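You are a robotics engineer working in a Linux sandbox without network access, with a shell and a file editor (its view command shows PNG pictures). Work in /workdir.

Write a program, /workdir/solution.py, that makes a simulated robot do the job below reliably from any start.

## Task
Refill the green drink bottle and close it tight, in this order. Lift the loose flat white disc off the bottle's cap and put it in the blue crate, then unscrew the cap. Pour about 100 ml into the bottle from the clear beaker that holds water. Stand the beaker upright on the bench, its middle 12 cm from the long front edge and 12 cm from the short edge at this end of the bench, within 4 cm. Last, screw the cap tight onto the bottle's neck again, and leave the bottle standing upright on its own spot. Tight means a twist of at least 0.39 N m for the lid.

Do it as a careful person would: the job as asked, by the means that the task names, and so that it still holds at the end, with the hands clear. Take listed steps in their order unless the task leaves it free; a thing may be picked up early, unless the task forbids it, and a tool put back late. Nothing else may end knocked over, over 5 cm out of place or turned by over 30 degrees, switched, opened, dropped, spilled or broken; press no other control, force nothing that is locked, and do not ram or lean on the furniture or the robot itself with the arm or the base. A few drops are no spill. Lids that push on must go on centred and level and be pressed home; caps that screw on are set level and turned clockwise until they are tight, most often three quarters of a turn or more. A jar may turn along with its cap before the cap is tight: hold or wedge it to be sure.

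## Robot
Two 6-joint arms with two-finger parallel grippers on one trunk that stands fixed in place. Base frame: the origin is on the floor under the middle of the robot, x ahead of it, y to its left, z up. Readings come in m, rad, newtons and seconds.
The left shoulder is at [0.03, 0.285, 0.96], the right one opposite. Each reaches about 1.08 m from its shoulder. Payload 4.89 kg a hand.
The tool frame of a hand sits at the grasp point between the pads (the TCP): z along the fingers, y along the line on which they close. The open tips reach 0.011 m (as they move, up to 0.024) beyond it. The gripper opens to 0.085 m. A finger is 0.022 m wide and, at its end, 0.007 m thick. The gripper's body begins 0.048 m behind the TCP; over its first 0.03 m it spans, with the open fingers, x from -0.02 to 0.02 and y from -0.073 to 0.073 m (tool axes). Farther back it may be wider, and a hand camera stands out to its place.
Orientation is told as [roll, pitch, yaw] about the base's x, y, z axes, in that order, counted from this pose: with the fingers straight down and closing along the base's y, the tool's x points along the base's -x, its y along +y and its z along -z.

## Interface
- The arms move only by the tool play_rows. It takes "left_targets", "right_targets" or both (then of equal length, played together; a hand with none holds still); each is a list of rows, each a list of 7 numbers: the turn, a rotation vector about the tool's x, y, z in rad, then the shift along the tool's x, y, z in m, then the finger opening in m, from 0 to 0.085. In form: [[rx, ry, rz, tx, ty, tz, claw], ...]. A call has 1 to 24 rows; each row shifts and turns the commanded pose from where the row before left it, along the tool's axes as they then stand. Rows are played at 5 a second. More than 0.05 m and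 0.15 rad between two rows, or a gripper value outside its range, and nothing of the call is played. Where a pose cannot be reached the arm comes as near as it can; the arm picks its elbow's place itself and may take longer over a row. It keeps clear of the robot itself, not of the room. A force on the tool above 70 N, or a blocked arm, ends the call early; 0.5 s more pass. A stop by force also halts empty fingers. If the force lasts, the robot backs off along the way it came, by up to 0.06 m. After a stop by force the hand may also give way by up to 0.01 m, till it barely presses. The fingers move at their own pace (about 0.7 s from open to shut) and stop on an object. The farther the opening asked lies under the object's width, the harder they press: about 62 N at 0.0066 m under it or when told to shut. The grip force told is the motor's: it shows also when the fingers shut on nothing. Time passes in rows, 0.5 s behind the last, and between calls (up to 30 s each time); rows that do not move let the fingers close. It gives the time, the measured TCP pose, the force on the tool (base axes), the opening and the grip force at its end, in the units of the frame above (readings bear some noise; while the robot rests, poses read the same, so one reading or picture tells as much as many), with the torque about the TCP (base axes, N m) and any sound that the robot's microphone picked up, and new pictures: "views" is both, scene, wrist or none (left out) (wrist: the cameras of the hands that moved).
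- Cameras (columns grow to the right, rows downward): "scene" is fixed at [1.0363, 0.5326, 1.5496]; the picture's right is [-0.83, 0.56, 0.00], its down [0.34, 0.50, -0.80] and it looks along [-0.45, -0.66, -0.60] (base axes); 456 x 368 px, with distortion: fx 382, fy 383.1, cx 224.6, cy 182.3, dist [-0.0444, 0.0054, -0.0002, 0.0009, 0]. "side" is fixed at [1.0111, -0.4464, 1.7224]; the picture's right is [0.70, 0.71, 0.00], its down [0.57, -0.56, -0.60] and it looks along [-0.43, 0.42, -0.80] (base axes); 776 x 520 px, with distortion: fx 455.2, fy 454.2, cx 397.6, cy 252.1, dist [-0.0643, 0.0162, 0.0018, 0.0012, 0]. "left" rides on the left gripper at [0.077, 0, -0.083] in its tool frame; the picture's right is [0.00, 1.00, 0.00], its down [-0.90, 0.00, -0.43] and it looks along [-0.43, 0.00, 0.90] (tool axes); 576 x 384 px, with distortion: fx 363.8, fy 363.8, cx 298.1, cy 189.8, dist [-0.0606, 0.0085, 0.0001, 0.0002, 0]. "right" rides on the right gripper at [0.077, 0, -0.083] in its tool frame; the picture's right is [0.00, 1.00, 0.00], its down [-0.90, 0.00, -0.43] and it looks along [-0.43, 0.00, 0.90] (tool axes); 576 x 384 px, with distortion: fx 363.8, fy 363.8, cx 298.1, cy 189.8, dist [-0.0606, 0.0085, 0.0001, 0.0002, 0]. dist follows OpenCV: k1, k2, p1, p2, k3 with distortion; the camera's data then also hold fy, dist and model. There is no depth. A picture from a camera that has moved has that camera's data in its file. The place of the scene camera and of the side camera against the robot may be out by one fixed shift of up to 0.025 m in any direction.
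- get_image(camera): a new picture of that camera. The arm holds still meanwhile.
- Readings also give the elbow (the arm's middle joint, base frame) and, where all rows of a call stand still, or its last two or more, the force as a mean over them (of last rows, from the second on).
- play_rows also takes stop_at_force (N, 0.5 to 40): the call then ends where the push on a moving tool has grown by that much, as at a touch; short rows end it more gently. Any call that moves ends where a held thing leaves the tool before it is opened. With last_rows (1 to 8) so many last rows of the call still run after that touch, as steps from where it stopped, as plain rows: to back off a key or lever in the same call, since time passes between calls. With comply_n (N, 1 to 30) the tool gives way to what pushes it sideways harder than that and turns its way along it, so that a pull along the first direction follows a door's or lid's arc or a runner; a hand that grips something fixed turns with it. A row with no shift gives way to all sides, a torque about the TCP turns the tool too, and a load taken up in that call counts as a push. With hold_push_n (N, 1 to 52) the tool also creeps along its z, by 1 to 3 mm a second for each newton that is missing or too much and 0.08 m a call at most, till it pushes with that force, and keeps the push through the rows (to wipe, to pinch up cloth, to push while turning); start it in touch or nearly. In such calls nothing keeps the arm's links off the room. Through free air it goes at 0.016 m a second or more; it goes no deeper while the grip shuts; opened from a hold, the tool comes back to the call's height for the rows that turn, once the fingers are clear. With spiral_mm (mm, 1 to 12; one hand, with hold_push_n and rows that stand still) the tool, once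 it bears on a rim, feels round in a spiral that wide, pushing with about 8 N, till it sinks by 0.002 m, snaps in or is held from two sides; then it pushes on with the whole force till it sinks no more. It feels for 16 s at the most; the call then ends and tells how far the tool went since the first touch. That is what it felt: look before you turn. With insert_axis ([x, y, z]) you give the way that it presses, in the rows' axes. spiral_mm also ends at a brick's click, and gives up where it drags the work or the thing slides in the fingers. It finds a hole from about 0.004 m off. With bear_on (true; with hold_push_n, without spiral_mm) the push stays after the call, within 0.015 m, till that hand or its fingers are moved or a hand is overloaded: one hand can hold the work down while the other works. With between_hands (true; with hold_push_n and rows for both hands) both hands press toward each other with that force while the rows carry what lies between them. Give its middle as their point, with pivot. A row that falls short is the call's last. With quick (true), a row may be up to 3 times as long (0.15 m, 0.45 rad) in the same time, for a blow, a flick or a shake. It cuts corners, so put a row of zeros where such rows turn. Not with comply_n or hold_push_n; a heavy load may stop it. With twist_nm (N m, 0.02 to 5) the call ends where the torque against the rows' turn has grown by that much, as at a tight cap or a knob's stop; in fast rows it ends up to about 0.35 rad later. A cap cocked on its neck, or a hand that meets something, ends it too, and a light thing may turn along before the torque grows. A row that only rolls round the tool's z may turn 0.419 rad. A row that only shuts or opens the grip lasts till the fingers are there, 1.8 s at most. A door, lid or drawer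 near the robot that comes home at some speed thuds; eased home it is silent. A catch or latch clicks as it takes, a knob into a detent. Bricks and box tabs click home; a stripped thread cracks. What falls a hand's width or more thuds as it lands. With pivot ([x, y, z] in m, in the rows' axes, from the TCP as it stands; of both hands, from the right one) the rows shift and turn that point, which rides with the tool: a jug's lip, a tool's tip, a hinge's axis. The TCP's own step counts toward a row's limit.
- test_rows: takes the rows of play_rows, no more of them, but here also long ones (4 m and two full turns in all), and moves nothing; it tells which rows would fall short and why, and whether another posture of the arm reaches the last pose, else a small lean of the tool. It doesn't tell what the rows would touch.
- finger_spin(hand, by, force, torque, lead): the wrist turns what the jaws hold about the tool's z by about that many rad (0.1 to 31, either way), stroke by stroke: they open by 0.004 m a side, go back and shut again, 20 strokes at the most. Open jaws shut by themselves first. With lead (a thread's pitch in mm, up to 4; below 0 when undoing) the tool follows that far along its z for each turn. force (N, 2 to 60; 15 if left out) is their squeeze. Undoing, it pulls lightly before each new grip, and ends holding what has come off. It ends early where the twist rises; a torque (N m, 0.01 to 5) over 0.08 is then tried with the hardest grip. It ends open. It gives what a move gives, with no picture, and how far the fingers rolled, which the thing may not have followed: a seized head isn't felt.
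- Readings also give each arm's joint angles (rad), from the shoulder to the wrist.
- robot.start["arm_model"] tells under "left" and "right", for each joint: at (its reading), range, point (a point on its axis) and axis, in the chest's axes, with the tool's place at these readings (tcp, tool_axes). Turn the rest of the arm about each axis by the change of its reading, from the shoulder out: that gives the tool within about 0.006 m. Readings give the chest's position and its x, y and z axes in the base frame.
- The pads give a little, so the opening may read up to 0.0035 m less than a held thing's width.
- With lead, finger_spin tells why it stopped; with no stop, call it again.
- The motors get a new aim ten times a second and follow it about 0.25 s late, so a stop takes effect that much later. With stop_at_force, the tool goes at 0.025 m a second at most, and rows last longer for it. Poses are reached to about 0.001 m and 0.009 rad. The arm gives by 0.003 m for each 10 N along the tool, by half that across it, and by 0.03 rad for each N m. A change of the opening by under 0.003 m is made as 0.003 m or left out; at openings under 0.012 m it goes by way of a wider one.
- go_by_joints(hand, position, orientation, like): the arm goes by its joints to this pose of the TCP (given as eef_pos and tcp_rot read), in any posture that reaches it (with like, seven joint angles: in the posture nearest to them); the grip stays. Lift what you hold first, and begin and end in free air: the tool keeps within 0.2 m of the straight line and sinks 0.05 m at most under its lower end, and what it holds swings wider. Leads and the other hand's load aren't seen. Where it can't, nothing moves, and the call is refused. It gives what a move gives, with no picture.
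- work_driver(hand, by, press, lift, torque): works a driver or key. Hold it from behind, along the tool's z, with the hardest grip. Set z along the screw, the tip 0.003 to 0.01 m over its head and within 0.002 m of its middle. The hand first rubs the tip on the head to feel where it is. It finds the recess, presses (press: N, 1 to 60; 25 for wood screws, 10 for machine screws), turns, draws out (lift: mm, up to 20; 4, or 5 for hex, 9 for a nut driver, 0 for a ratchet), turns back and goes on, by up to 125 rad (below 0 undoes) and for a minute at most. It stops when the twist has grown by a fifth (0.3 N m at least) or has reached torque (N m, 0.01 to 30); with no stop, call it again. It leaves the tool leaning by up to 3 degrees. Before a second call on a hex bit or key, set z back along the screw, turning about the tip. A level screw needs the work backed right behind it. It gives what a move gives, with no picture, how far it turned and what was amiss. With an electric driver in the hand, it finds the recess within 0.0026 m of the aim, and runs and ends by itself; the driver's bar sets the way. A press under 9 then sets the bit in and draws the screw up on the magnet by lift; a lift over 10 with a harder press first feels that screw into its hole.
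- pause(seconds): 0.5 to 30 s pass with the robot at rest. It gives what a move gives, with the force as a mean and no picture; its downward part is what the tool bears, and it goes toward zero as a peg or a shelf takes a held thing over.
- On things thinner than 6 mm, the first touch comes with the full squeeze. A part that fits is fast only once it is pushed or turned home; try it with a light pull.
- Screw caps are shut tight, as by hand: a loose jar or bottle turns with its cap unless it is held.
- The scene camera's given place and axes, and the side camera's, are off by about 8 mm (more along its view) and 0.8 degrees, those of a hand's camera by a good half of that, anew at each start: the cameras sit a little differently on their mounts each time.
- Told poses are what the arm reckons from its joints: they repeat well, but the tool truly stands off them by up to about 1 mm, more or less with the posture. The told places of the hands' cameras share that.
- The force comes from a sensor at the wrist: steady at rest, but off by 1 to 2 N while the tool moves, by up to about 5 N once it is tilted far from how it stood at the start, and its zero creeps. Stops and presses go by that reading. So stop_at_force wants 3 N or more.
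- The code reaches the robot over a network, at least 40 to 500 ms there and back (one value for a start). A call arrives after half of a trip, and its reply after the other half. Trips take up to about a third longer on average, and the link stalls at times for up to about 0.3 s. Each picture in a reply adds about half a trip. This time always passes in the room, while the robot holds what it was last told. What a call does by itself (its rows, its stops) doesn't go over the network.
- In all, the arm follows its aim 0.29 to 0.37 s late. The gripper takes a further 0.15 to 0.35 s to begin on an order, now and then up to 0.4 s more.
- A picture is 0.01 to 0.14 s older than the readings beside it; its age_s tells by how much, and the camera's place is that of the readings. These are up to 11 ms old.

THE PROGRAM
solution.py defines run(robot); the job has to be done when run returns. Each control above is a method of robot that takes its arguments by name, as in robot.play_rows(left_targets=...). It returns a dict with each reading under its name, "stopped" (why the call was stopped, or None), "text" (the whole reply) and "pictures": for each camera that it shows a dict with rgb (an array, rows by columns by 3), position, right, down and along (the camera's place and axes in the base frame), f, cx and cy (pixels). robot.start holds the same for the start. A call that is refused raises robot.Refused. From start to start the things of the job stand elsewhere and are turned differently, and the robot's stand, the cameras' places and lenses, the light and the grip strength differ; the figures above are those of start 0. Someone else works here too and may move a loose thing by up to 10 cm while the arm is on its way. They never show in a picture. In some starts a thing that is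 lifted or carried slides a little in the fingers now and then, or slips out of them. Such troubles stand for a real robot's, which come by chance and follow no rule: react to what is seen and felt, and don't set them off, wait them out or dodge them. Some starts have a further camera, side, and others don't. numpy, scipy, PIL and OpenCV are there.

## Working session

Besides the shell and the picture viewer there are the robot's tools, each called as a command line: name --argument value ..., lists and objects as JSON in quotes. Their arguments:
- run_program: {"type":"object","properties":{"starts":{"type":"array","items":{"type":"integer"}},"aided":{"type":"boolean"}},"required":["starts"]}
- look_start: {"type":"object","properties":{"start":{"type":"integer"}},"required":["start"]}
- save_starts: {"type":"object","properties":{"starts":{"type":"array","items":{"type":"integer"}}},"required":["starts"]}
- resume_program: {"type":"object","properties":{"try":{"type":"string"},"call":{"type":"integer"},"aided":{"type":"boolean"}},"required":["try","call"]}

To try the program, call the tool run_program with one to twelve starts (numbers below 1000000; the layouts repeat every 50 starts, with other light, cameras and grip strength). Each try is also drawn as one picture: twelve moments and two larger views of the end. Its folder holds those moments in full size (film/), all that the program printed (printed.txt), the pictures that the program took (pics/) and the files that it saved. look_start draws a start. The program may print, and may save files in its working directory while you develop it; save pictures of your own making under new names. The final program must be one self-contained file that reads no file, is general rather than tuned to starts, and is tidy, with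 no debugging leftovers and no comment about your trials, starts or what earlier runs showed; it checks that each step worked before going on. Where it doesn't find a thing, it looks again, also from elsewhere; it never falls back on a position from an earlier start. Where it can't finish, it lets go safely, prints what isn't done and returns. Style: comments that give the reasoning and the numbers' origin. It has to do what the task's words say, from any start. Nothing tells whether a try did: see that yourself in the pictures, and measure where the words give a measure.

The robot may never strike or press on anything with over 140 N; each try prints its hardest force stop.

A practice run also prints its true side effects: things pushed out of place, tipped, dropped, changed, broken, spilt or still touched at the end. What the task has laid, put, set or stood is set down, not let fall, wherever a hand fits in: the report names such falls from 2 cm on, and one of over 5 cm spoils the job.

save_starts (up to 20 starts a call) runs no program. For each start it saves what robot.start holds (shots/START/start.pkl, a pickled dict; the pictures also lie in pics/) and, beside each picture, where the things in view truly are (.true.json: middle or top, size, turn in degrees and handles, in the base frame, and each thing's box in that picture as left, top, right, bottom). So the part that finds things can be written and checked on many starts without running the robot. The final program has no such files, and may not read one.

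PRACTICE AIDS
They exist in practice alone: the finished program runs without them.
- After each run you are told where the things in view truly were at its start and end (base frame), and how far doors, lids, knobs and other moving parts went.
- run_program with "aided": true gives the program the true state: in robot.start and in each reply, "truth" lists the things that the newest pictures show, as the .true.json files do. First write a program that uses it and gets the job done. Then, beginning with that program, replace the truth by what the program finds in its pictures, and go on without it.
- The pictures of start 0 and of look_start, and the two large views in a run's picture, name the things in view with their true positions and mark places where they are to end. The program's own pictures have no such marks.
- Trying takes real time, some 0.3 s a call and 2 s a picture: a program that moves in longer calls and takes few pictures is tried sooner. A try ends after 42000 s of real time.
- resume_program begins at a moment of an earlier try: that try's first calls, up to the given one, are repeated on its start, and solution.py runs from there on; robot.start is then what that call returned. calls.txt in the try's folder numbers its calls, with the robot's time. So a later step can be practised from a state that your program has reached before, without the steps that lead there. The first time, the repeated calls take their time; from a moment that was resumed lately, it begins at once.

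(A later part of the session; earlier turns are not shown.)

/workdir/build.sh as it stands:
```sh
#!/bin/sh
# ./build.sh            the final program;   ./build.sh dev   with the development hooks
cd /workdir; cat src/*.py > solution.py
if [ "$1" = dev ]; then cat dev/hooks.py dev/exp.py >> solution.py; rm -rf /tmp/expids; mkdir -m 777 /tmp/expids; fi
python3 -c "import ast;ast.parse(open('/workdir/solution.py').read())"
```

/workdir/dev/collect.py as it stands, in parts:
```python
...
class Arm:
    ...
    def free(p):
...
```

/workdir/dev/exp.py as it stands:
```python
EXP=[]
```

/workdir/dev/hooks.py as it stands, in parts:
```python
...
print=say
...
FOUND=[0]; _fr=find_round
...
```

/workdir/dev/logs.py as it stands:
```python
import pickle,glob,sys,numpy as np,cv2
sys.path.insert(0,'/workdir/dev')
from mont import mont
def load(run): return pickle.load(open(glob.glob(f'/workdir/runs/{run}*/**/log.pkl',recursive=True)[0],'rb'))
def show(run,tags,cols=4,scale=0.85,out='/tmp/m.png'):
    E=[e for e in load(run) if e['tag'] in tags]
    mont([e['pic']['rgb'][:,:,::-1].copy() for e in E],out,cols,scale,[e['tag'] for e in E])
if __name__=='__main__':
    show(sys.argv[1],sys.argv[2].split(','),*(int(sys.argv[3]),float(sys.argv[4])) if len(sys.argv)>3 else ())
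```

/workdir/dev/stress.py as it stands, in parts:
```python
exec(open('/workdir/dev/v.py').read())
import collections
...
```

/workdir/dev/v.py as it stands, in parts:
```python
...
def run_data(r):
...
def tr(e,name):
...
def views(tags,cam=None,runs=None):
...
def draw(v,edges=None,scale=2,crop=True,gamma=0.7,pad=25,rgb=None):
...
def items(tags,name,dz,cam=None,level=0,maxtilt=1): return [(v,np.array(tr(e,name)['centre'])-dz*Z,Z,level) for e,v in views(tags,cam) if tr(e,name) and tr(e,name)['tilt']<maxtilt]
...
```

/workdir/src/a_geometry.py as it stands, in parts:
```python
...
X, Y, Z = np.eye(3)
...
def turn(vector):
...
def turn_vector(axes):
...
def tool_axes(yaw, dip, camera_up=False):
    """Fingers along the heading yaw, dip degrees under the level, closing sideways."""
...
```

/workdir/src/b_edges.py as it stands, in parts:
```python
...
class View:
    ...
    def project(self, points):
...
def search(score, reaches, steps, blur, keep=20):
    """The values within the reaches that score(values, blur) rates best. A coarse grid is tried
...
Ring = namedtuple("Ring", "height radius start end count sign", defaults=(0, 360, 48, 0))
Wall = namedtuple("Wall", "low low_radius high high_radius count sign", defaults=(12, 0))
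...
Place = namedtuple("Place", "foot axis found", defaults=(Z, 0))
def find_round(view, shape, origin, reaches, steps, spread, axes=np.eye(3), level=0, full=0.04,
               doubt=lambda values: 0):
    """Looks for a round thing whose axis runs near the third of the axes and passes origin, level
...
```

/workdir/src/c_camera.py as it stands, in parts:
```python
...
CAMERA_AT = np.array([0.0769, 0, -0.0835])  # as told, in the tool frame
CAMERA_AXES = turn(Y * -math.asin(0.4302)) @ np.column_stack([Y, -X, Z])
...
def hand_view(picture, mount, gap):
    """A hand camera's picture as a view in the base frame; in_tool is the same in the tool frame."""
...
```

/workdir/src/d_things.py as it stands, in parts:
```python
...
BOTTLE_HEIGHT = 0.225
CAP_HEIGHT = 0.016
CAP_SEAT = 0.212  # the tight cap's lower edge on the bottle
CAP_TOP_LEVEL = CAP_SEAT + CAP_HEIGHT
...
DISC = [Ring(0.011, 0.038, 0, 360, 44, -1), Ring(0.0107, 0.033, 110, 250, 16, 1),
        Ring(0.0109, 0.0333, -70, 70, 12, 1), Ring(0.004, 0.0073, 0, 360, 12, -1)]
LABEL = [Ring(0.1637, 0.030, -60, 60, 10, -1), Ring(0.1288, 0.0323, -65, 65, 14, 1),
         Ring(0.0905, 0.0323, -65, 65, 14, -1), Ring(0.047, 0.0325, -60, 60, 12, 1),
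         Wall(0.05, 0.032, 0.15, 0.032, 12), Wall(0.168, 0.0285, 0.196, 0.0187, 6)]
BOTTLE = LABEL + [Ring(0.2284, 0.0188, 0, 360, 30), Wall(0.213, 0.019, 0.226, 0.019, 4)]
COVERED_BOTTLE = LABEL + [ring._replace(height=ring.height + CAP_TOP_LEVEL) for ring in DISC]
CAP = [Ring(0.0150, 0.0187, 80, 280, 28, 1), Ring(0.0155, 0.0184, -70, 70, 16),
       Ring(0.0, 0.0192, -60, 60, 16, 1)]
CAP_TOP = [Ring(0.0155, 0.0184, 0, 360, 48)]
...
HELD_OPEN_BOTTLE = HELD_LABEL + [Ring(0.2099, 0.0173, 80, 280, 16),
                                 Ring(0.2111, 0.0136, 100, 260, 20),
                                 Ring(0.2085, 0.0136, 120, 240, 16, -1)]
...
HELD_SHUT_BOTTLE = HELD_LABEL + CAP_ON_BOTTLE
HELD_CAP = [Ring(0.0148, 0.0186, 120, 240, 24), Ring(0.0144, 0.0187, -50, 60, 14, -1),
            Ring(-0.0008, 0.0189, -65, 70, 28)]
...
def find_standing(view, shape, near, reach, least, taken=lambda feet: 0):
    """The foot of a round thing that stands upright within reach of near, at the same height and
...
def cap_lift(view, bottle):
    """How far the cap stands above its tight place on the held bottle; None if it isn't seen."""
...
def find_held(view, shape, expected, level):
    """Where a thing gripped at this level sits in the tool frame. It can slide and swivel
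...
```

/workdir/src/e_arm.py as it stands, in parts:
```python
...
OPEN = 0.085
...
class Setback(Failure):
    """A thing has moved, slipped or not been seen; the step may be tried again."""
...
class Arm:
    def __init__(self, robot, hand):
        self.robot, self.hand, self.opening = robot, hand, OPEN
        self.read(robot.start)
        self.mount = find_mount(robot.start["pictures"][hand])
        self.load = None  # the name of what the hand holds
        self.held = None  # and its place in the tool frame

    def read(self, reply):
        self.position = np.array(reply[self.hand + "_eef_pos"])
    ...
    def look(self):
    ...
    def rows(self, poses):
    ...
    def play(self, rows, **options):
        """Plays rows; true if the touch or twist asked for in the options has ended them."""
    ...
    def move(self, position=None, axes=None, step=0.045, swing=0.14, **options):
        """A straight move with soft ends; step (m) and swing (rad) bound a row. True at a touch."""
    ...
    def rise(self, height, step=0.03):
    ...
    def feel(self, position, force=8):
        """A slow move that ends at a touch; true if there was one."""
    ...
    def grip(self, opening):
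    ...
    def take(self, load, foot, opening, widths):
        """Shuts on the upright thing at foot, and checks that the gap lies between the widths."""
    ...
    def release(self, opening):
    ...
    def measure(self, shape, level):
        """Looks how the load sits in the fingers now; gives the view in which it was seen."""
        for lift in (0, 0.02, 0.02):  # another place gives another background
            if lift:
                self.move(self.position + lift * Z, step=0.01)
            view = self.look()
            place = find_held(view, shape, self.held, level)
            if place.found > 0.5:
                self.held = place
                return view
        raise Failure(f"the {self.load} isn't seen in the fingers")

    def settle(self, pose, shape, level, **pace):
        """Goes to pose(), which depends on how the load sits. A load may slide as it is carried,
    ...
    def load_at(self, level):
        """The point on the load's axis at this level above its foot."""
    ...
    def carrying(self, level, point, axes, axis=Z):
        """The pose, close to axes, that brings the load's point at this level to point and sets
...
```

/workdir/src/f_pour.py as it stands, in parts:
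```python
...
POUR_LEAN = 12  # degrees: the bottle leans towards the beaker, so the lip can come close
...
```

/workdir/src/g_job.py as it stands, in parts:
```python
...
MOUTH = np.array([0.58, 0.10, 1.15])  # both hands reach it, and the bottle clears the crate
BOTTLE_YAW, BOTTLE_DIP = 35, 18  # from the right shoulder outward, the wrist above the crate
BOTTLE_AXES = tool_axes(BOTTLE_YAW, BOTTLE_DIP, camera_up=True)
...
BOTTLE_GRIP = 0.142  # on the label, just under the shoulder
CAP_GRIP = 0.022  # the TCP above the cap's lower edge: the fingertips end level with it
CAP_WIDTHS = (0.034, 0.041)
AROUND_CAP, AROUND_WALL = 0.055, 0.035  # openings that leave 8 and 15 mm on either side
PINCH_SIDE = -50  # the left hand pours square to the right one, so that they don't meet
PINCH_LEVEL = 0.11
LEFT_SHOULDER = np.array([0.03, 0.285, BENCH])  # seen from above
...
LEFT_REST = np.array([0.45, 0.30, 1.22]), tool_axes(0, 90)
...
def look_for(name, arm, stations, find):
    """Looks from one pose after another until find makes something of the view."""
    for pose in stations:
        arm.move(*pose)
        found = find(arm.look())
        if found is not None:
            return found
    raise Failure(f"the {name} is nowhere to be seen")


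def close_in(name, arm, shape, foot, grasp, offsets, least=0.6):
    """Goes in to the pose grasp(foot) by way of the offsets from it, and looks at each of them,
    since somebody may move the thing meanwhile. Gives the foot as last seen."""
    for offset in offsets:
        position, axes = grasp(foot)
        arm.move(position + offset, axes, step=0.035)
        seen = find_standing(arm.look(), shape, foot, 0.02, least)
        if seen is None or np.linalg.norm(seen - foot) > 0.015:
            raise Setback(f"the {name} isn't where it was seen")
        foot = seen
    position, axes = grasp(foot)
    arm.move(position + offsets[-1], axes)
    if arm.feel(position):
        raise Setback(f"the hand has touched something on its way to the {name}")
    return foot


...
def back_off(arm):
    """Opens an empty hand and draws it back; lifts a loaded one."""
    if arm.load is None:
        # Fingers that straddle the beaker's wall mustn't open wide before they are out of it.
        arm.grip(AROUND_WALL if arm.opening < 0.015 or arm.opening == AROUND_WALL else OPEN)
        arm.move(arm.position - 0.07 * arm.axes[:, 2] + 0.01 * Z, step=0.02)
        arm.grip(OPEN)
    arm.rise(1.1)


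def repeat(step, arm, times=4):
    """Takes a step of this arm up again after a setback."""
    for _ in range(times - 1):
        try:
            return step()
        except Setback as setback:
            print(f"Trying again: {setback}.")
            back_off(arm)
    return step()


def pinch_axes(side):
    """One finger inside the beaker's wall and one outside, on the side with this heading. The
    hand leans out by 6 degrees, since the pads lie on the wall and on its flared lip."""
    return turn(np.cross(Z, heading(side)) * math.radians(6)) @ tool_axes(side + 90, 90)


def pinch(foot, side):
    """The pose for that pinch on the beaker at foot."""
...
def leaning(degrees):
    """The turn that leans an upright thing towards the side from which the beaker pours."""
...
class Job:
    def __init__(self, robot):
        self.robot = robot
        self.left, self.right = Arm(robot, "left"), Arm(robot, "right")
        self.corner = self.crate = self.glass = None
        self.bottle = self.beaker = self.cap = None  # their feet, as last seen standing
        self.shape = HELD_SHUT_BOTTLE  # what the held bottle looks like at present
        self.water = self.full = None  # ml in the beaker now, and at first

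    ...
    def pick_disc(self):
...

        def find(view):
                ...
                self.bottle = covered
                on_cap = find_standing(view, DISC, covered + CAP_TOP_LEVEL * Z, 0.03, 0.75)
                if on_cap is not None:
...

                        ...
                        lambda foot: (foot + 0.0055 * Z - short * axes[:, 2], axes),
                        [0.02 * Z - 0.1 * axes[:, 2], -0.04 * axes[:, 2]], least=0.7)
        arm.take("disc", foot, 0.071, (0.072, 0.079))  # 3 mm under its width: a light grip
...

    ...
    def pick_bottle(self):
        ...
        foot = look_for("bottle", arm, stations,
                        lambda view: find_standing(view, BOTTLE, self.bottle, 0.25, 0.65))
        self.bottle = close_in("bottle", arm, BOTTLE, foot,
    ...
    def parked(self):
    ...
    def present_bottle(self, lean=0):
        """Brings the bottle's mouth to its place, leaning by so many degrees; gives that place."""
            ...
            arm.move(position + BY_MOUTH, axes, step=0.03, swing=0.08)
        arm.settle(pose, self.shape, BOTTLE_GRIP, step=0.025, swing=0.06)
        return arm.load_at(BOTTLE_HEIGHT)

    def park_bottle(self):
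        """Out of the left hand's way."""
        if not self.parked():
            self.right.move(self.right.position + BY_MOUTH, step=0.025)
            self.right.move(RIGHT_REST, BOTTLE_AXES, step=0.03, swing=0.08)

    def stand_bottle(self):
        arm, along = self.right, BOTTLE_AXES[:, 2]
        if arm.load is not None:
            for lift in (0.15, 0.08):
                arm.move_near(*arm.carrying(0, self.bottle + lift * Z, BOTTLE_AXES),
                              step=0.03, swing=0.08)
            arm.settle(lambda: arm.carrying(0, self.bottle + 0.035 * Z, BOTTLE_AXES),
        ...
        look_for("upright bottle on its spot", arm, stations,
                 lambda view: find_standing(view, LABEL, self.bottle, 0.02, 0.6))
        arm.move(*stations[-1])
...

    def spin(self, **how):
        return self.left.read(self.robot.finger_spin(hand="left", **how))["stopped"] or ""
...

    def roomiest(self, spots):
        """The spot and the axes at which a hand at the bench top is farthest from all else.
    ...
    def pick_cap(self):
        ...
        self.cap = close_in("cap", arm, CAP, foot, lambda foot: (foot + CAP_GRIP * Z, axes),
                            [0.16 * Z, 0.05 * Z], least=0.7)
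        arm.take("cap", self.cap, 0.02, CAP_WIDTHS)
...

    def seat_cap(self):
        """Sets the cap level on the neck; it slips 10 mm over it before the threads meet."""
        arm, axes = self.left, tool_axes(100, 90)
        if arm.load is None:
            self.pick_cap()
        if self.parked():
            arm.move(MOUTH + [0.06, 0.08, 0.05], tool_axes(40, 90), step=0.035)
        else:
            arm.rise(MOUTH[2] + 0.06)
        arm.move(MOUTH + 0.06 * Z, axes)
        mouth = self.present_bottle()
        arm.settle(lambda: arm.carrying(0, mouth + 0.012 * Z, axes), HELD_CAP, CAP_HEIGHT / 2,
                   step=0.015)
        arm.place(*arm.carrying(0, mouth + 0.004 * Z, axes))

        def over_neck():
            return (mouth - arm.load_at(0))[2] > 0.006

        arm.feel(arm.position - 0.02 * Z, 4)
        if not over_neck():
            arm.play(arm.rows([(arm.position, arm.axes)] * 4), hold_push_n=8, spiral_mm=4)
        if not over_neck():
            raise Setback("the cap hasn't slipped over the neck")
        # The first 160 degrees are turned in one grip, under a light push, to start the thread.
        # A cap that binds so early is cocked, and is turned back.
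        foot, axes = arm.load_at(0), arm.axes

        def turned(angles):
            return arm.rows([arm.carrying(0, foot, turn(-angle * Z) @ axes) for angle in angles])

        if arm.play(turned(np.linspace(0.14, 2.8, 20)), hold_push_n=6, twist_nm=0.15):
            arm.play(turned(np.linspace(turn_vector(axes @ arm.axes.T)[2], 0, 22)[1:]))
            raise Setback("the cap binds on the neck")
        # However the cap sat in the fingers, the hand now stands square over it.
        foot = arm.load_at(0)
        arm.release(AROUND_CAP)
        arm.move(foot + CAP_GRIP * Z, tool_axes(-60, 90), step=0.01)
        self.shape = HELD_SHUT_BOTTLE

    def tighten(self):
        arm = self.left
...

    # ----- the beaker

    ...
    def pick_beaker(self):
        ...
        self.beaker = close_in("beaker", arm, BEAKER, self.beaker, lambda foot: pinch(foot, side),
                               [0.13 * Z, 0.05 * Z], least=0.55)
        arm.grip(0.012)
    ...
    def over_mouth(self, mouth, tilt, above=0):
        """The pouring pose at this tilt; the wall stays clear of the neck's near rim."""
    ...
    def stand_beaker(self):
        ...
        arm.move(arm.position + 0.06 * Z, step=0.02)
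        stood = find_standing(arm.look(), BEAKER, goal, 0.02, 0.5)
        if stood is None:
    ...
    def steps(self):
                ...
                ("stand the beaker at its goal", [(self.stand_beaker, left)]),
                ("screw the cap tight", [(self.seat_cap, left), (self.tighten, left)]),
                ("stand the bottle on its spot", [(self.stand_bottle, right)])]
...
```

View /tmp/a.png

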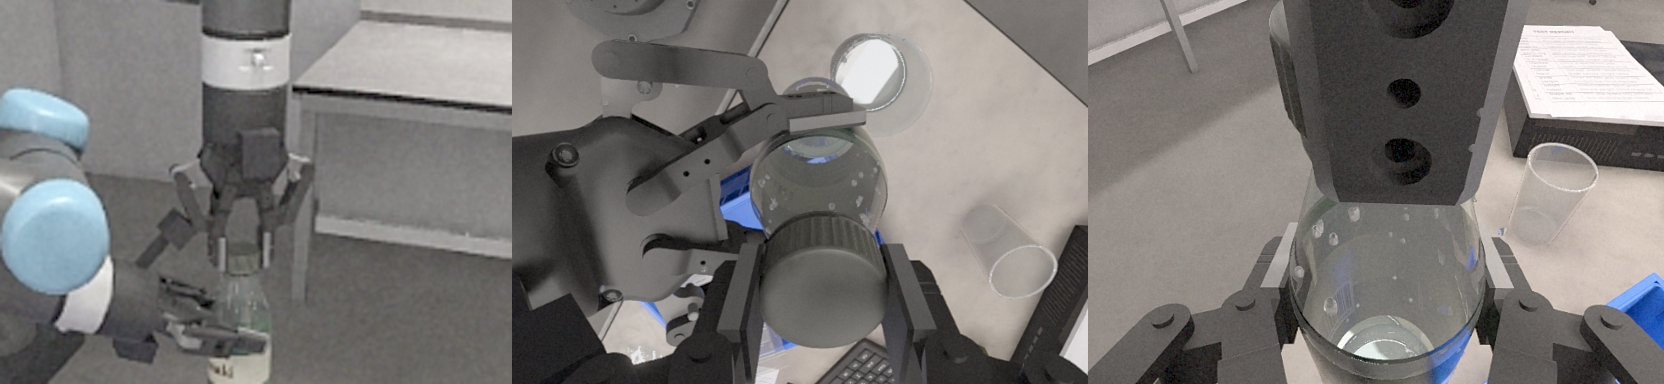

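```bash
cd /workdir && cp solution.py /tmp/clean.py && cat > solution.py <<'EOF'
import numpy as np, cv2
def run(robot):
    def show(k,r): print(k,r['clock'],r['stopped'],'yaw',round(np.degrees(r['left_tcp_rot'][2])),r['left_joint angles'][-1],np.round(np.array(r['left_eef_pos'])*1000,1),r['left_finger_gap'],r['left_moment'][2],r.get('fingers rolled'))
    def lid():
        r=robot.get_image(camera='left'); t=r['truth']; t=t['things'] if isinstance(t,dict) else t
        print('   lid',[(x['yaw'],x['centre'][2]) for x in t if x['name']=='lid' and x['size'][0]<.04])
    show('turn',robot.play_rows(left_targets=[[0,0,0.14,0,0,0,0.02]]*8,hold_push_n=6,views='none')); lid()
    show('open',robot.play_rows(left_targets=[[0,0,0,0,0,0,0.055]]*2+[[0,0,0,0,0,-0.002,0.055]],views='none'))
    for by in (0.3,1.0,1.5,-2.0):
        show(by,robot.finger_spin(hand='left',by=by,force=30,lead=4*np.sign(by).item())); lid()
    r=robot.finger_spin(hand='left',by=8,force=30,lead=4,torque=0.55); show('tight',r); lid(); print(r['text'][:600])
    r=robot.finger_spin(hand='left',by=-12,force=40,lead=-4); show('undo',r); lid()
EOF
```

```text
(no output)
```

resume_program --try "029_start39" --call 163 --aided true

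```text
start 39: the program ran to its end; ended at 507 s after 15 calls; force stops 0; side effects: drink was pushed out of place; drink is still touched; drink/cap is still touched; picture: runs/031_start39/film.png
truly, at the start (base frame, m): plastic lid middle [0.91, -0.114, 1.014], turned -90.0 degrees; sample crate middle [0.646, -0.125, 0.83], turned 152.0 degrees; drink bottle middle [0.91, -0.114, 0.892], turned -35.0 degrees; beaker middle [0.565, 0.218, 0.841], turned -72.0 degrees; lab bench middle [0.977, -1.615, 0.39], turned -90.0 degrees
truly, at the end (base frame, m): plastic lid middle [0.697, -0.087, 0.789], turned -144.0 degrees; sample crate middle [0.646, -0.125, 0.83], turned 152.0 degrees; drink bottle middle [0.582, 0.101, 1.034], turned -40.0 degrees; beaker middle [0.62, 0.146, 0.841], turned -65.0 degrees; lab bench middle [0.977, -1.615, 0.39], turned -90.0 degrees; lid middle [0.585, 0.102, 1.154], turned 102.0 degrees; sample bag middle [0.574, -0.172, 0.836], turned -118.0 degrees; sample bag middle [0.589, -0.193, 0.842], turned -118.0 degrees; sample bag middle [0.602, -0.193, 0.837], turned -118.0 degrees; sample bag middle [0.626, -0.199, 0.845], turned -118.0 degrees; drinking glass middle [0.889, 0.071, 0.838], turned -90.0 degrees; sample bag middle [0.632, -0.216, 0.841], turned -118.0 degrees; sample bag middle [0.655, -0.221, 0.848], turned -118.0 degrees; sample bag middle [0.67, -0.222, 0.845], turned -118.0 degrees
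turn 336.1 None yaw 36 0.965 [ 582.1  101.2 1154.7] 0.0367 0.04 None
   lid [(-117.0, 1.142)]
open 338.6 None yaw 36 0.963 [ 582.2  101.1 1153.7] 0.0547 0.0 None
0.3 345.1 None yaw 19 0.661 [ 582.5  100.7 1153.7] 0.0544 0.01 0.297
   lid [(-135.0, 1.143)]
1.0 361.4 None yaw -13 0.093 [ 582.3  100.9 1153.3] 0.0551 -0.01 0.995
   lid [(156.0, 1.142)]
1.5 380.3 None yaw -98 -1.396 [ 583.4  101.2 1154.6] 0.0551 0.01 1.501
   lid [(70.0, 1.141)]
-2.0 392.9 None yaw 16 0.599 [ 584.1  102.  1156.2] 0.0551 -0.01 -2.007
   lid [(-175.0, 1.143)]
tight 411.9 the twist at the wrist rose to the torque asked for yaw -103 -1.485 [ 584.   102.3 1154.9] 0.0551 0.0 2.339
   lid [(36.0, 1.141)]
clock: 411.9
left_eef_pos: [0.584, 0.1023, 1.1549]
left_tcp_rot: [-0.021, -0.016, -1.803]
left_ft_force: [0.4, -0.3, -0.3]
left_mean force: [0.44, -0.19, -0.28]
left_moment: [0.04, 0.05, 0.0]
left_finger_gap: 0.0551
left_grasp_force: 0.1
left_joint angles: [0.318, 0.264, 0.0, 1.236, 1.48, 1.553, -1.485]
left_elbow: [0.1628, 0.3789, 1.3699]
right_eef_pos: [0.5821, 0.1014, 1.0657]
right_tcp_rot: [0.012, 1.19, -2.53]
right_ft_force: [-1.6, 1.1, -0.2]
right_mean force: [-1.88, 1.02, -0.44]
right_moment: [-0.17, 0.02, -0.24]
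right_finger_gap: 0.0562
right_grasp_force: 44.5
right_joint angles: [0.60
undo 506.5 it has come off its thread and is still held yaw 130 2.58 [ 584.4  103.  1170.7] 0.0367 -0.01 -7.348
   lid [(102.0, 1.154)]
```

```bash
cd /workdir && cat > solution.py <<'EOF'
import numpy as np, cv2
def run(robot):
    def P(rows,**k):
        r=robot.play_rows(left_targets=rows,views='none',**k)
        if 'heard' in r['text']: print([l for l in r['text'].split('\n') if 'heard' in l])
        return r
    def lid():
        r=robot.get_image(camera='left'); t=r['truth']; t=t['things'] if isinstance(t,dict) else t
        return [(x['yaw'],x['centre'][2]) for x in t if x['name']=='drink bottle' or x['name']=='lid' and x['size'][0]<.04]
    def show(k,r,l=True): print(k,(r['stopped'] or '')[:18],'yaw',round(np.degrees(r['left_tcp_rot'][2]),1),'z',round(r['left_eef_pos'][2]*1000,1),'Fz',r['left_ft_force'][2],'M',r['left_moment'][2],lid() if l else '')
    def regrip(r,yaw):
        P([[0,0,0,0,0,0,0.046]]*2); d=r['left_tcp_rot'][2]-np.radians(yaw)
        P([[0,0,d/6,0,0,0,0.046]]*6); return P([[0,0,0,0,0,0,0.02]]*2)
    r=P([[0,0,0.14,0,0,0,0.02]]*13,hold_push_n=6); show('a',r)
    r=regrip(r,80); r=P([[0,0,0.131,0,0,0,0.02]]*12,hold_push_n=6); show('b',r)
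    r=regrip(r,80)
    for k in range(15):
        r=P([[0,0,0.035,0,0,0.00002,0.02]]*3,twist_nm=0.6); show(k,r,k>8)
        if abs(r['left_moment'][2])>0.6 or r['stopped']: break
    r=regrip(r,-10); show('undo0',r)
    for k in range(4):
        r=P([[0,0,-0.03,0,0,0,0.02]]*1); show('u',r,False)
    for k in range(4):
        r=P([[0,0,-0.131,0,0,-0.00008,0.02]]*12); show('undo',r)
        if k>=1:
            z=r['left_eef_pos'][2]; r=P([[0,0,0,0,0,-0.002,0.02]]*4,stop_at_force=5); show(' pull',r)
            if not r['stopped']: break
            r=P([[0,0,0,0,0,r['left_eef_pos'][2]-z,0.02]])
        r=regrip(r,-10)
EOF
```

```text
(no output)
```

resume_program --try "029_start39" --call 163 --aided true

```text
start 39: the program ran to its end; ended at 415 s after 50 calls; force stops 0; side effects: drink was pushed out of place; drink is still touched; drink/cap is still touched; picture: runs/032_start39/film.png
truly, at the start (base frame, m): plastic lid middle [0.91, -0.114, 1.014], turned -90.0 degrees; sample crate middle [0.646, -0.125, 0.83], turned 152.0 degrees; drink bottle middle [0.91, -0.114, 0.892], turned -35.0 degrees; beaker middle [0.565, 0.218, 0.841], turned -72.0 degrees; lab bench middle [0.977, -1.615, 0.39], turned -90.0 degrees
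truly, at the end (base frame, m): plastic lid middle [0.697, -0.087, 0.789], turned -144.0 degrees; sample crate middle [0.646, -0.125, 0.83], turned 152.0 degrees; drink bottle middle [0.581, 0.101, 1.034], turned -40.0 degrees; beaker middle [0.62, 0.146, 0.841], turned -65.0 degrees; lab bench middle [0.977, -1.615, 0.39], turned -90.0 degrees; lid middle [0.582, 0.101, 1.153], turned -40.0 degrees; sample bag middle [0.574, -0.172, 0.836], turned -118.0 degrees; sample bag middle [0.589, -0.193, 0.842], turned -118.0 degrees; sample bag middle [0.602, -0.193, 0.837], turned -118.0 degrees; sample bag middle [0.626, -0.199, 0.845], turned -118.0 degrees; drinking glass middle [0.889, 0.071, 0.838], turned -90.0 degrees; sample bag middle [0.632, -0.216, 0.841], turned -118.0 degrees; sample bag middle [0.655, -0.221, 0.848], turned -118.0 degrees; sample bag middle [0.67, -0.222, 0.845], turned -118.0 degrees
a  yaw -4.0 z 1154.4 Fz 5.4 M 0.04 [(-40.0, 1.032), (-158.0, 1.141)]
b  yaw -9.9 z 1149.8 Fz 5.3 M 0.03 [(-40.0, 1.032), (112.0, 1.14)]
0  yaw 74.0 z 1146.3 Fz -1.0 M 0.05 
1  yaw 68.0 z 1146.2 Fz -0.8 M 0.03 
2  yaw 61.9 z 1146.1 Fz -0.2 M 0.02 
3  yaw 56.0 z 1146.1 Fz -0.6 M 0.03 
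4  yaw 50.2 z 1146.1 Fz -0.9 M 0.03 
5  yaw 44.1 z 1146.0 Fz -0.4 M 0.02 
6  yaw 37.8 z 1146.0 Fz -0.1 M 0.03 
7  yaw 31.8 z 1146.0 Fz -1.0 M 0.02 
8  yaw 26.1 z 1145.9 Fz -0.7 M 0.21 
9  yaw 20.4 z 1146.4 Fz -0.9 M 0.38 [(-40.0, 1.033), (52.0, 1.141)]
10  yaw 14.7 z 1146.1 Fz -0.5 M 0.53 [(-41.0, 1.033), (47.0, 1.141)]
11  yaw 8.9 z 1146.3 Fz -0.7 M 0.69 [(-41.0, 1.034), (41.0, 1.142)]
undo0  yaw -11.2 z 1147.0 Fz -0.5 M -0.02 [(-40.0, 1.033), (42.0, 1.14)]
u  yaw -10.4 z 1146.8 Fz -0.5 M -0.4 
u  yaw -8.9 z 1146.7 Fz 0.2 M -0.68 
u  yaw -7.4 z 1146.8 Fz -0.1 M -0.61 
u  yaw -5.3 z 1146.9 Fz 0.5 M -0.56 
undo  yaw 85.9 z 1148.1 Fz -0.2 M -0.04 [(-40.0, 1.033), (140.0, 1.142)]
undo  yaw 79.9 z 1148.8 Fz 0.4 M -0.06 [(-40.0, 1.033), (-130.0, 1.143)]
 pull stopped in row 4 ( yaw 80.1 z 1150.7 Fz -1.0 M -0.03 [(-40.0, 1.035), (-130.0, 1.145)]
undo  yaw 80.0 z 1149.7 Fz 0.2 M -0.01 [(-40.0, 1.034), (-40.0, 1.145)]
 pull  yaw 80.0 z 1157.6 Fz -1.1 M -0.02 [(-40.0, 1.034), (-40.0, 1.153)]
```

```bash
cd /workdir && cp /tmp/clean.py solution.py && cat > /tmp/a.py <<'EOF'
exec(open('/workdir/dev/v.py').read())
ims=[]
for r in ['029_start39','029_start22'.replace('029','028')]:
  L,M=run_data(r); right=None
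  for e in L:
    if e['cam']=='right' and 'p' in e: right=hand_view(e['pic'],M['right'],e['gap'])
    if e['cam']=='left' and e['tag'] in('pour/pour_once/stroke','unscrew','seat_cap') and (len(ims)<3 or e['tag'].endswith('stroke')):
        if len(ims)>=4: break
        v=hand_view(e['pic'],M['left'],e['gap']); im=draw(v,scale=1,gamma=0.5)
        h=0.0125; C=np.array([[x,y,z] for x in(-h,h) for y in(-h,h) for z in(-2*h,0)])@right.axes.T+right.position
        px=v.project(C).astype(int)
        for a in range(8):
            for b in (1,2,4):
                if not a&b: cv2.line(im,tuple(px[a]),tuple(px[a|b]),(0,0,255),1)
        ims.append(im); print(r,e['tag'])
cv2.imwrite('/tmp/a.png',np.vstack([np.hstack(ims[:2]),np.hstack(ims[2:4])]))
EOF
python3 /tmp/a.py
```

```text
029_start39 unscrew
029_start39 pour/pour_once/stroke
029_start39 seat_cap
028_start22 pour/pour_once/stroke
```

View /tmp/a.png

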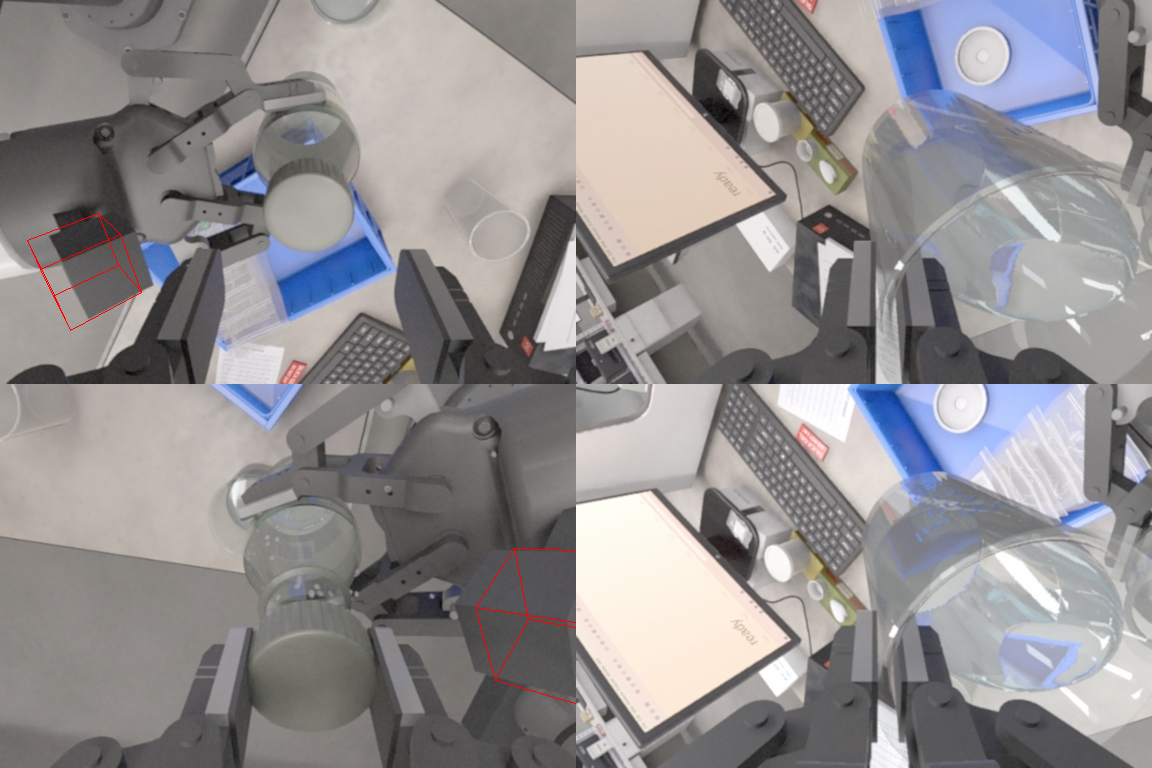

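```bash
cd /workdir && cat > /tmp/a.py <<'EOF'
import glob
for f in sorted(glob.glob('/workdir/src/*.py')): exec(compile(open(f).read(),f,'exec'))
np.set_printoptions(precision=1,suppress=True)
j=Job.__new__(Job); j.left=Arm.__new__(Arm); j.right=Arm.__new__(Arm)
p,a=pinch(np.zeros(3),PINCH_SIDE); j.left.held=Place(-p@a,Z@a)
g=np.linspace(-.0125,.0125,7); CUBE=np.array([[x,y,z-0.0095] for x in g for y in g for z in g])@CAMERA_AXES.T+CAMERA_AT
def clear(grip,dip):
    ax=np.array([math.cos(math.radians(dip)),0,-math.sin(math.radians(dip))]); j.right.held=Place(np.array(grip)/1000-0.142*ax,ax)
    tip=leaning(POUR_LEAN); rp,ra=j.right.carrying(BOTTLE_HEIGHT,MOUTH,tip@BOTTLE_AXES,tip@Z); C=rp+CUBE@ra.T; out=[]
    for tilt in (40,50,60,70):
        j.left.position,j.left.axes=j.over_mouth(MOUTH,tilt); f=j.left.load_at(0); u=j.left.axes@j.left.held.axis
        h=(C-f)@u; r=np.linalg.norm(C-f-h[:,None]*u,axis=1); R=np.interp(h,[0,.11,.122],[.0405,.043,.046])
        out.append(np.hypot(np.maximum(r-R,0),np.maximum(h-.122,0)).min()*1000)
    v=CUBE-j.right.held.foot; h=v@ax; r=np.linalg.norm(v-h[:,None]*ax,axis=1)
    c=CAMERA_AT-j.right.held.foot
    print(grip,dip,'beaker clearance',np.array(out),'cube radial',round(r.min()*1000),'top',round(h.max()*1000),'lens radial',round(1000*np.linalg.norm(np.cross(c,ax))))
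clear([0,0,8],17.5); clear([0,0,6],18); clear([-3.5,0,3],18); clear([-2.3,0,-1],21); clear([-4,0,-4],23.5); clear([-4,0,-8],28); clear([-10,0,6],18);clear([8,0,6],18)
EOF
python3 /tmp/a.py; grep -h "held" runs/02[1-9]_*/log.txt | grep bottle | python3 -c "
import sys,re,numpy as np
A=[]
for l in sys.stdin:
    m=re.search(r'moved \[(.*?)\] \[(.*?)\]',l); a=[float(x) for x in (m[1]+' '+m[2]).split()]
    if np.linalg.norm(a[:3])>2.5 or np.linalg.norm(a[3:])>2.5: print(l.split()[2][:28],a)
"
```

```text
[0, 0, 8] 17.5 beaker clearance [17.9 16.  14.  13.7] cube radial 53 top 267 lens radial 64
[0, 0, 6] 18 beaker clearance [15.5 13.6 11.6 11.2] cube radial 51 top 267 lens radial 61
[-3.5, 0, 3] 18 beaker clearance [10.8  8.9  7.   6.7] cube radial 47 top 269 lens radial 57
[-2.3, 0, -1] 21 beaker clearance [3.2 1.3 0.  0. ] cube radial 38 top 270 lens radial 49
[-4, 0, -4] 23.5 beaker clearance [0. 0. 0. 0.] cube radial 29 top 273 lens radial 41
[-4, 0, -8] 28 beaker clearance [0. 0. 0. 0.] cube radial 17 top 274 lens radial 29
[-10, 0, 6] 18 beaker clearance [7.8 6.5 5.2 4.8] cube radial 47 top 277 lens radial 58
[8, 0, 6] 18 beaker clearance [22.  20.  17.9 17.2] cube radial 53 top 259 lens radial 64
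pour/present_bottle [-1.2, -0.1, -3.1, 0.2, -0.3, 0.6]
pour/present_bottle [-1.0, -0.1, -2.9, 0.1, -0.1, 0.4]
unscrew/present_bottle [-0.5, -0.4, 0.9, 0.8, -0.3, 2.8]
pour/present_bottle [-0.4, -0.1, -0.5, 0.8, 0.4, 3.5]
let_go/stand_bottle [-4.4, 0.0, -1.1, 1.8, -0.6, 7.4]
let_go/stand_bottle [-1.9, 0.0, -1.9, 0.2, 0.3, 0.6]
unscrew/present_bottle [-2.2, 0.4, -1.6, 0.3, 0.1, 0.9]
let_go/stand_bottle [-2.3, -0.0, -2.7, 1.3, 0.4, 4.6]
unscrew/present_bottle [-0.7, 0.3, -2.4, 0.3, 0.0, 1.1]
let_go/stand_bottle [-2.0, 0.5, 0.6, 1.2, -0.1, 4.6]
pour/pour_once/present_bottl [-2.9, 0.0, -1.4, 0.9, 0.2, 3.4]
unscrew/present_bottle [-3.8, 0.6, -2.0, 1.0, -0.2, 3.4]
pour/pour_once/present_bottl [-0.2, -0.0, -6.5, 0.8, -0.1, 3.5]
unscrew/present_bottle [-0.1, -0.4, 3.7, 0.2, -0.4, 0.7]
pour/pour_once/present_bottl [-3.2, -0.2, -2.8, -0.6, 0.5, -1.8]
unscrew/present_bottle [-2.5, 0.1, -4.5, -0.2, -0.4, -0.6]
pour/pour_once/present_bottl [-1.4, 0.0, 0.6, 1.3, 0.2, 4.3]
pour/pour_once/present_bottl [-2.9, -0.1, -5.2, -0.1, -0.1, -0.4]
seat_cap/present_bottle [-0.8, -0.0, 2.6, 1.1, -0.1, 3.9]
stand_bottle [-2.5, 0.8, 0.1, 1.0, 0.0, 5.8]
stand_bottle [2.3, -0.1, -0.2, -0.5, -0.3, -2.8]
stand_bottle [-2.2, 0.1, 0.3, 0.5, -0.1, 2.7]
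pour/pour_once/present_bottl [-2.9, -0.1, -4.9, -0.1, 0.1, -0.2]
seat_cap/present_bottle [-0.1, 0.0, -4.0, -1.2, 0.2, -3.3]
stand_bottle [-1.9, 0.2, -2.8, -1.1, -0.7, -2.7]
```

```bash
cd /workdir && cp -r src /tmp/src_before_strokes && python3 - <<'EOF'
def sub(f,a,b,n=1):
    s=open(f).read(); assert s.count(a)>=1,(f,a); open(f,'w').write(s.replace(a,b,n))
def between(f,a,b,new):
    s=open(f).read(); i=s.index(a); j=s.index(b,i); open(f,'w').write(s[:i]+new+s[j:])
G='src/g_job.py'; E='src/e_arm.py'
sub(E,'''        for lift in (0, 0.02, 0.02):  # another place gives another background
            if lift:
                self.move(self.position + lift * Z, step=0.01)
            view = self.look()
            place = find_held(view, shape, self.held, level)
            if place.found > 0.5:
                self.held = place
                return view
''','''        for least in (0.5, 0.45, 0.35):  # a load that has slid far hides some of its own edges
            view = self.look()
            place = find_held(view, shape, self.held, level)
            if place.found > least:
                self.held = place
                return view
            self.move(self.position + 0.01 * Z, step=0.01)  # for another background
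''')
sub(E,'''        self.held = None  # and its place in the tool frame
''','''        self.held = None  # and its place in the tool frame
        self.setbacks = 0  # in the present step
''')
sub(G,'''    """Looks from one pose after another until find makes something of the view."""
    for pose in stations:
''','''    """Looks from one pose after another until find makes something of the view. After a setback
    it begins at another of them, so as not to be misled by the same view twice."""
    first = arm.setbacks % len(stations)
    for pose in stations[first:] + stations[:first]:
''')
sub(G,'''def close_in(name, arm, shape, foot, grasp, offsets, least=0.6):''','''def close_in(name, arm, shape, foot, grasp, offsets, least=0.55):''')
sub(G,'''        # Fingers that straddle the beaker's wall mustn't open wide before they are out of it.
        arm.grip(AROUND_WALL if arm.opening < 0.015 or arm.opening == AROUND_WALL else OPEN)
''','''        arm.grip(min(arm.gap + 0.016, OPEN))  # a finger may still be inside the beaker
''')
between(G,'def repeat(','def pinch_axes','''def repeat(step, arm, times=5):
    """Takes a step of this arm up again after a setback."""
    arm.setbacks = 0
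    while True:
        try:
            return step()
        except Setback as setback:
            arm.setbacks += 1
            if arm.setbacks == times:
                raise
            print(f"Trying again: {setback}.")
            back_off(arm)


def cap_axes(way):
    """The left hand's axes at the start of a stroke on the cap; way is 1 for a clockwise one."""
    return tool_axes(BOTTLE_YAW + way * math.degrees(CAP_STROKE) / 2, 90)


''')
sub(G,'''CAP_WIDTHS = (0.034, 0.041)
''','''CAP_WIDTHS = (0.034, 0.041)
CAP_STROKE = 1.68  # rad; in a wider arc the left fingers would brush the right hand's camera
THREAD_LEAD = 0.004 / math.tau  # m for each rad
''')
sub(G,'''        self.shape = HELD_SHUT_BOTTLE  # what''','''        self.seat = None  # the cap's foot while it is on the held bottle
        self.shape = HELD_SHUT_BOTTLE  # what''')
sub(G,'''CAP_TOP_LEVEL * Z, 0.03, 0.75)''','''CAP_TOP_LEVEL * Z, 0.03, 0.55)''')
sub(G,'''-0.04 * axes[:, 2]], least=0.7)''','''-0.04 * axes[:, 2]])''')
sub(G,'''[0.13 * Z, 0.05 * Z], least=0.55)''','''[0.13 * Z, 0.05 * Z], least=0.45)  # in some light the rim is faint''')
sub(G,'''BEAKER, goal, 0.02, 0.5)''','''BEAKER, goal, 0.02, 0.45)''')
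sub(G,'''[0.16 * Z, 0.05 * Z], least=0.7)''','''[0.16 * Z, 0.05 * Z])''')
sub(G,'''        arm.settle(pose, self.shape, BOTTLE_GRIP, step=0.025, swing=0.06)
        return arm.load_at(BOTTLE_HEIGHT)
''','''        arm.settle(pose, self.shape, BOTTLE_GRIP, step=0.025, swing=0.06)
        # The hand's camera stands 62 mm from the bottle's axis. At 50 mm the beaker's rim would
        # graze it; at 85 mm the bottle is about to leave the pads.
        if not 0.05 < np.linalg.norm(np.cross(CAMERA_AT - arm.held.foot, arm.held.axis)) < 0.085:
            self.regrip_bottle()
            raise Setback("the bottle had slid in the fingers")
        return arm.load_at(BOTTLE_HEIGHT)

    def regrip_bottle(self):
        self.park_bottle()
        self.left.move(LEFT_REST[0], step=0.025)
        repeat(self.stand_bottle, self.right)
        repeat(self.pick_bottle, self.right)
        self.park_bottle()
''')
between(G,'    def spin(self','    def roomiest','''    def turn_cap(self, pace, **options):
        """A stroke along the thread with a fresh grip, by pace rad a row, clockwise. True if the
        twist asked for in the options has ended it."""
        arm = self.left
        arm.release(AROUND_CAP)
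        arm.move(self.seat + CAP_GRIP * Z, cap_axes(np.sign(pace)), step=0.01)
        arm.take("cap", self.seat, 0.02, CAP_WIDTHS)
        arm.load = None  # it is no load while it is on its thread
        self.seat = self.seat - 24 * pace * THREAD_LEAD * Z
        return arm.play([[0, 0, pace, 0, 0, pace * THREAD_LEAD, arm.opening]] * 24, **options)

    def unscrew(self):
        arm = self.left
        if arm.load is not None:
            return
        seat = self.present_bottle() + (CAP_SEAT - BOTTLE_HEIGHT) * Z
        seat += (cap_lift(self.right.look(), self.right.held) or 0) * Z  # if it is partly undone
        arm.opening = AROUND_CAP
        stations = [(seat + 0.075 * Z, cap_axes(way)) for way in (-1, 0, 1)]
        self.seat = look_for("cap", arm, stations,
                             lambda view: find_standing(view, CAP_TOP, seat, 0.008, 0.6))
        arm.place(self.seat + 0.045 * Z, cap_axes(-1))
        if arm.feel(self.seat + CAP_GRIP * Z):
            raise Setback("the fingers have landed on the cap")
        for stroke in range(7):
            self.turn_cap(-CAP_STROKE / 24)
            # After three quarters of a turn, a light pull tells whether the cap is free.
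            if stroke >= 2 and not arm.feel(arm.position + 0.02 * Z, 6):
                arm.load, self.shape = "cap", HELD_OPEN_BOTTLE
                arm.move(arm.position + 0.04 * Z, step=0.012)
                return
        raise Setback("the cap hasn't come off")

''')
between(G,'''    def seat_cap(self)''','''    # ----- the beaker''','''    def seat_cap(self):
        """Sets the cap level on the neck; it slips 10 mm over it before the threads meet."""
        arm, axes = self.left, cap_axes(1)
        if arm.load is None:
            self.pick_cap()
        if self.parked():
            arm.move(MOUTH + [0.06, 0.08, 0.05], cap_axes(0), step=0.035)
        else:
            arm.rise(MOUTH[2] + 0.08)
        arm.move(MOUTH + 0.08 * Z, axes)
        mouth = self.present_bottle()
        arm.settle(lambda: arm.carrying(0, mouth + 0.012 * Z, axes), HELD_CAP, CAP_HEIGHT / 2,
                   step=0.015)
        arm.place(*arm.carrying(0, mouth + 0.004 * Z, axes))

        def over_neck():
            return (mouth - arm.load_at(0))[2] > 0.006

        arm.feel(arm.position - 0.02 * Z, 4)
        if not over_neck():
            arm.play(arm.rows([(arm.position, arm.axes)] * 4), hold_push_n=8, spiral_mm=4)
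        if not over_neck():
            raise Setback("the cap hasn't slipped over the neck")
        # The first stroke starts the thread, under a light push and about the cap's own axis.
        # A cap that binds so early is cocked, and is turned back.
        foot, axes = arm.load_at(0), arm.axes

        def turned(angles):
            return arm.rows([arm.carrying(0, foot, turn(-angle * Z) @ axes) for angle in angles])

        if arm.play(turned(np.linspace(0, CAP_STROKE, 15)[1:]), hold_push_n=6, twist_nm=0.2):
            arm.play(turned(np.linspace(turn_vector(axes @ arm.axes.T)[2], -0.1, 16)[1:]))
            raise Setback("the cap binds on the neck")
        self.seat = arm.load_at(0) + 0.002 * Z  # the arms spring back by that much
        self.shape = HELD_SHUT_BOTTLE
        arm.release(AROUND_CAP)

    def close_bottle(self):
        """The twist grows by 1.6 N m for each rad once the cap bears, and a quick stroke stops
        0.1 rad late. So a slow one follows, up to a twist well over the 0.39 N m asked for."""
        arm = self.left
        if self.shape is HELD_OPEN_BOTTLE:
            self.seat_cap()
        is_tight = any(self.turn_cap(CAP_STROKE / 24, twist_nm=0.35)
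                       and self.turn_cap(0.02, twist_nm=0.55) for _ in range(6))
        arm.grip(AROUND_CAP)
        arm.move(arm.position + 0.06 * Z)
        arm.move(*LEFT_REST)
        lift = cap_lift(self.right.measure(self.shape, BOTTLE_GRIP), self.right.held)
        if not is_tight or lift is None or lift > 0.002:
            self.unscrew()
            raise Setback("the cap didn't sit tight")

''')
sub(G,'''[(self.seat_cap, left), (self.tighten, left)]''','''[(self.close_bottle, left)]''')
EOF
cat > /tmp/a.py <<'EOF'
exec(open('/workdir/dev/v.py').read())
RS=[os.path.basename(d) for d in sorted(glob.glob('/workdir/runs/02[89]_*'))]
O={}
for e,v in views('pick_bottle','right',RS):
    f=np.array(tr(e,'drink bottle')['centre'])-.1125*Z; far=np.linalg.norm(e['p']-f-.142*Z)>0.2
    for n,s in (('B',BOTTLE),('L',LABEL)):
        level=np.mean([p.height for p in s if isinstance(p,Ring)]); step=4*np.linalg.norm(f+level*Z-v.position)/v.focal[0]; reach=.25 if far else .02
        p=find_round(v,s,f+level*Z+[.003,.004,0],[reach,reach,0,0,0],[step,step,0,0,0],[1,1,1e-4,1e-4,1e-4],level=level)
        O.setdefault((n,far),[]).append((p.found,1000*np.linalg.norm(p.foot-f)))
for k,a in O.items(): a=np.array(a); print(k,len(a),np.percentile(a[:,0],[0,50]),np.percentile(a[:,1],[50,90,100]))
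EOF
timeout 500 python3 /tmp/a.py
```

```text
('B', np.True_) 13 [0.9  0.94] [1.77 2.45 3.93]
('L', np.True_) 13 [0.91 0.94] [1.69 2.4  3.87]
('B', np.False_) 26 [0.87 0.93] [1.34 1.72 3.21]
('L', np.False_) 26 [0.84 0.94] [1.18 1.86 3.39]
```

```bash
cd /workdir && python3 - <<'EOF'
def sub(f,a,b,n=1):
    s=open(f).read(); assert s.count(a)>=1,(f,a); open(f,'w').write(s.replace(a,b,n))
G='src/g_job.py'; D='src/d_things.py'
s=open(D).read(); i=s.index('LABEL = [Ring(0.1637'); j=s.index('CAP = [Ring(0.0150')
s=s[:i]+'''BOTTLE = [Ring(0.1637, 0.030, -60, 60, 10, -1), Ring(0.1288, 0.0323, -65, 65, 14, 1),
          Ring(0.0905, 0.0323, -65, 65, 14, -1), Ring(0.047, 0.0325, -60, 60, 12, 1),
          Wall(0.05, 0.032, 0.15, 0.032, 12), Wall(0.168, 0.0285, 0.196, 0.0187, 6)]
COVERED_BOTTLE = BOTTLE + [ring._replace(height=ring.height + CAP_TOP_LEVEL) for ring in DISC]
'''+s[j:]; open(D,'w').write(s)
sub(G,'find_standing(view, LABEL,','find_standing(view, BOTTLE,')
sub(G,'''        arm = self.left
        if arm.load is not None:
            return
        seat = self.present_bottle() + (CAP_SEAT - BOTTLE_HEIGHT) * Z
        seat += (cap_lift(self.right.look(), self.right.held) or 0) * Z  # if it is partly undone
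''','''        arm = self.left
        mouth = self.present_bottle()
        lift = cap_lift(self.right.look(), self.right.held)  # above zero at a second attempt
        if lift is None and self.shape is HELD_OPEN_BOTTLE:
            return  # it is off already
        seat = mouth + (CAP_SEAT - BOTTLE_HEIGHT + (lift or 0)) * Z
''')
EOF
cat > /tmp/a.py <<'EOF'
exec(open('/workdir/dev/v.py').read())
RS=[os.path.basename(d) for d in sorted(glob.glob('/workdir/runs/02[89]_*'))]
_fr=find_round; FOUND=[0]
def find_round(*a,**k):
    p=_fr(*a,**k); FOUND[0]=p.found; return p
for tag,shape in (('seat_cap/present_bottle,pour/pour_once/present_bottle',HELD_OPEN_BOTTLE),('tighten,unscrew',HELD_SHUT_BOTTLE)):
    O=[]
    for e,v in views(tag,'right',RS):
        pl=find_held(v,shape,Place(*e['held']),.142); l=cap_lift(v,pl); O.append((FOUND[0],9 if l is None else l*1000))
    O=np.array(O); print(tag,len(O),np.percentile(O[:,0],[0,50,100]),np.percentile(O[:,1],[0,50,100]))
EOF
timeout 500 python3 /tmp/a.py; ./build.sh dev
```

```text
seat_cap/present_bottle,pour/pour_once/present_bottle 35 [0.14 0.36 0.52] [-0.57  9.    9.  ]
tighten,unscrew 39 [0.79 0.9  0.97] [-0.19  0.07  0.42]
```

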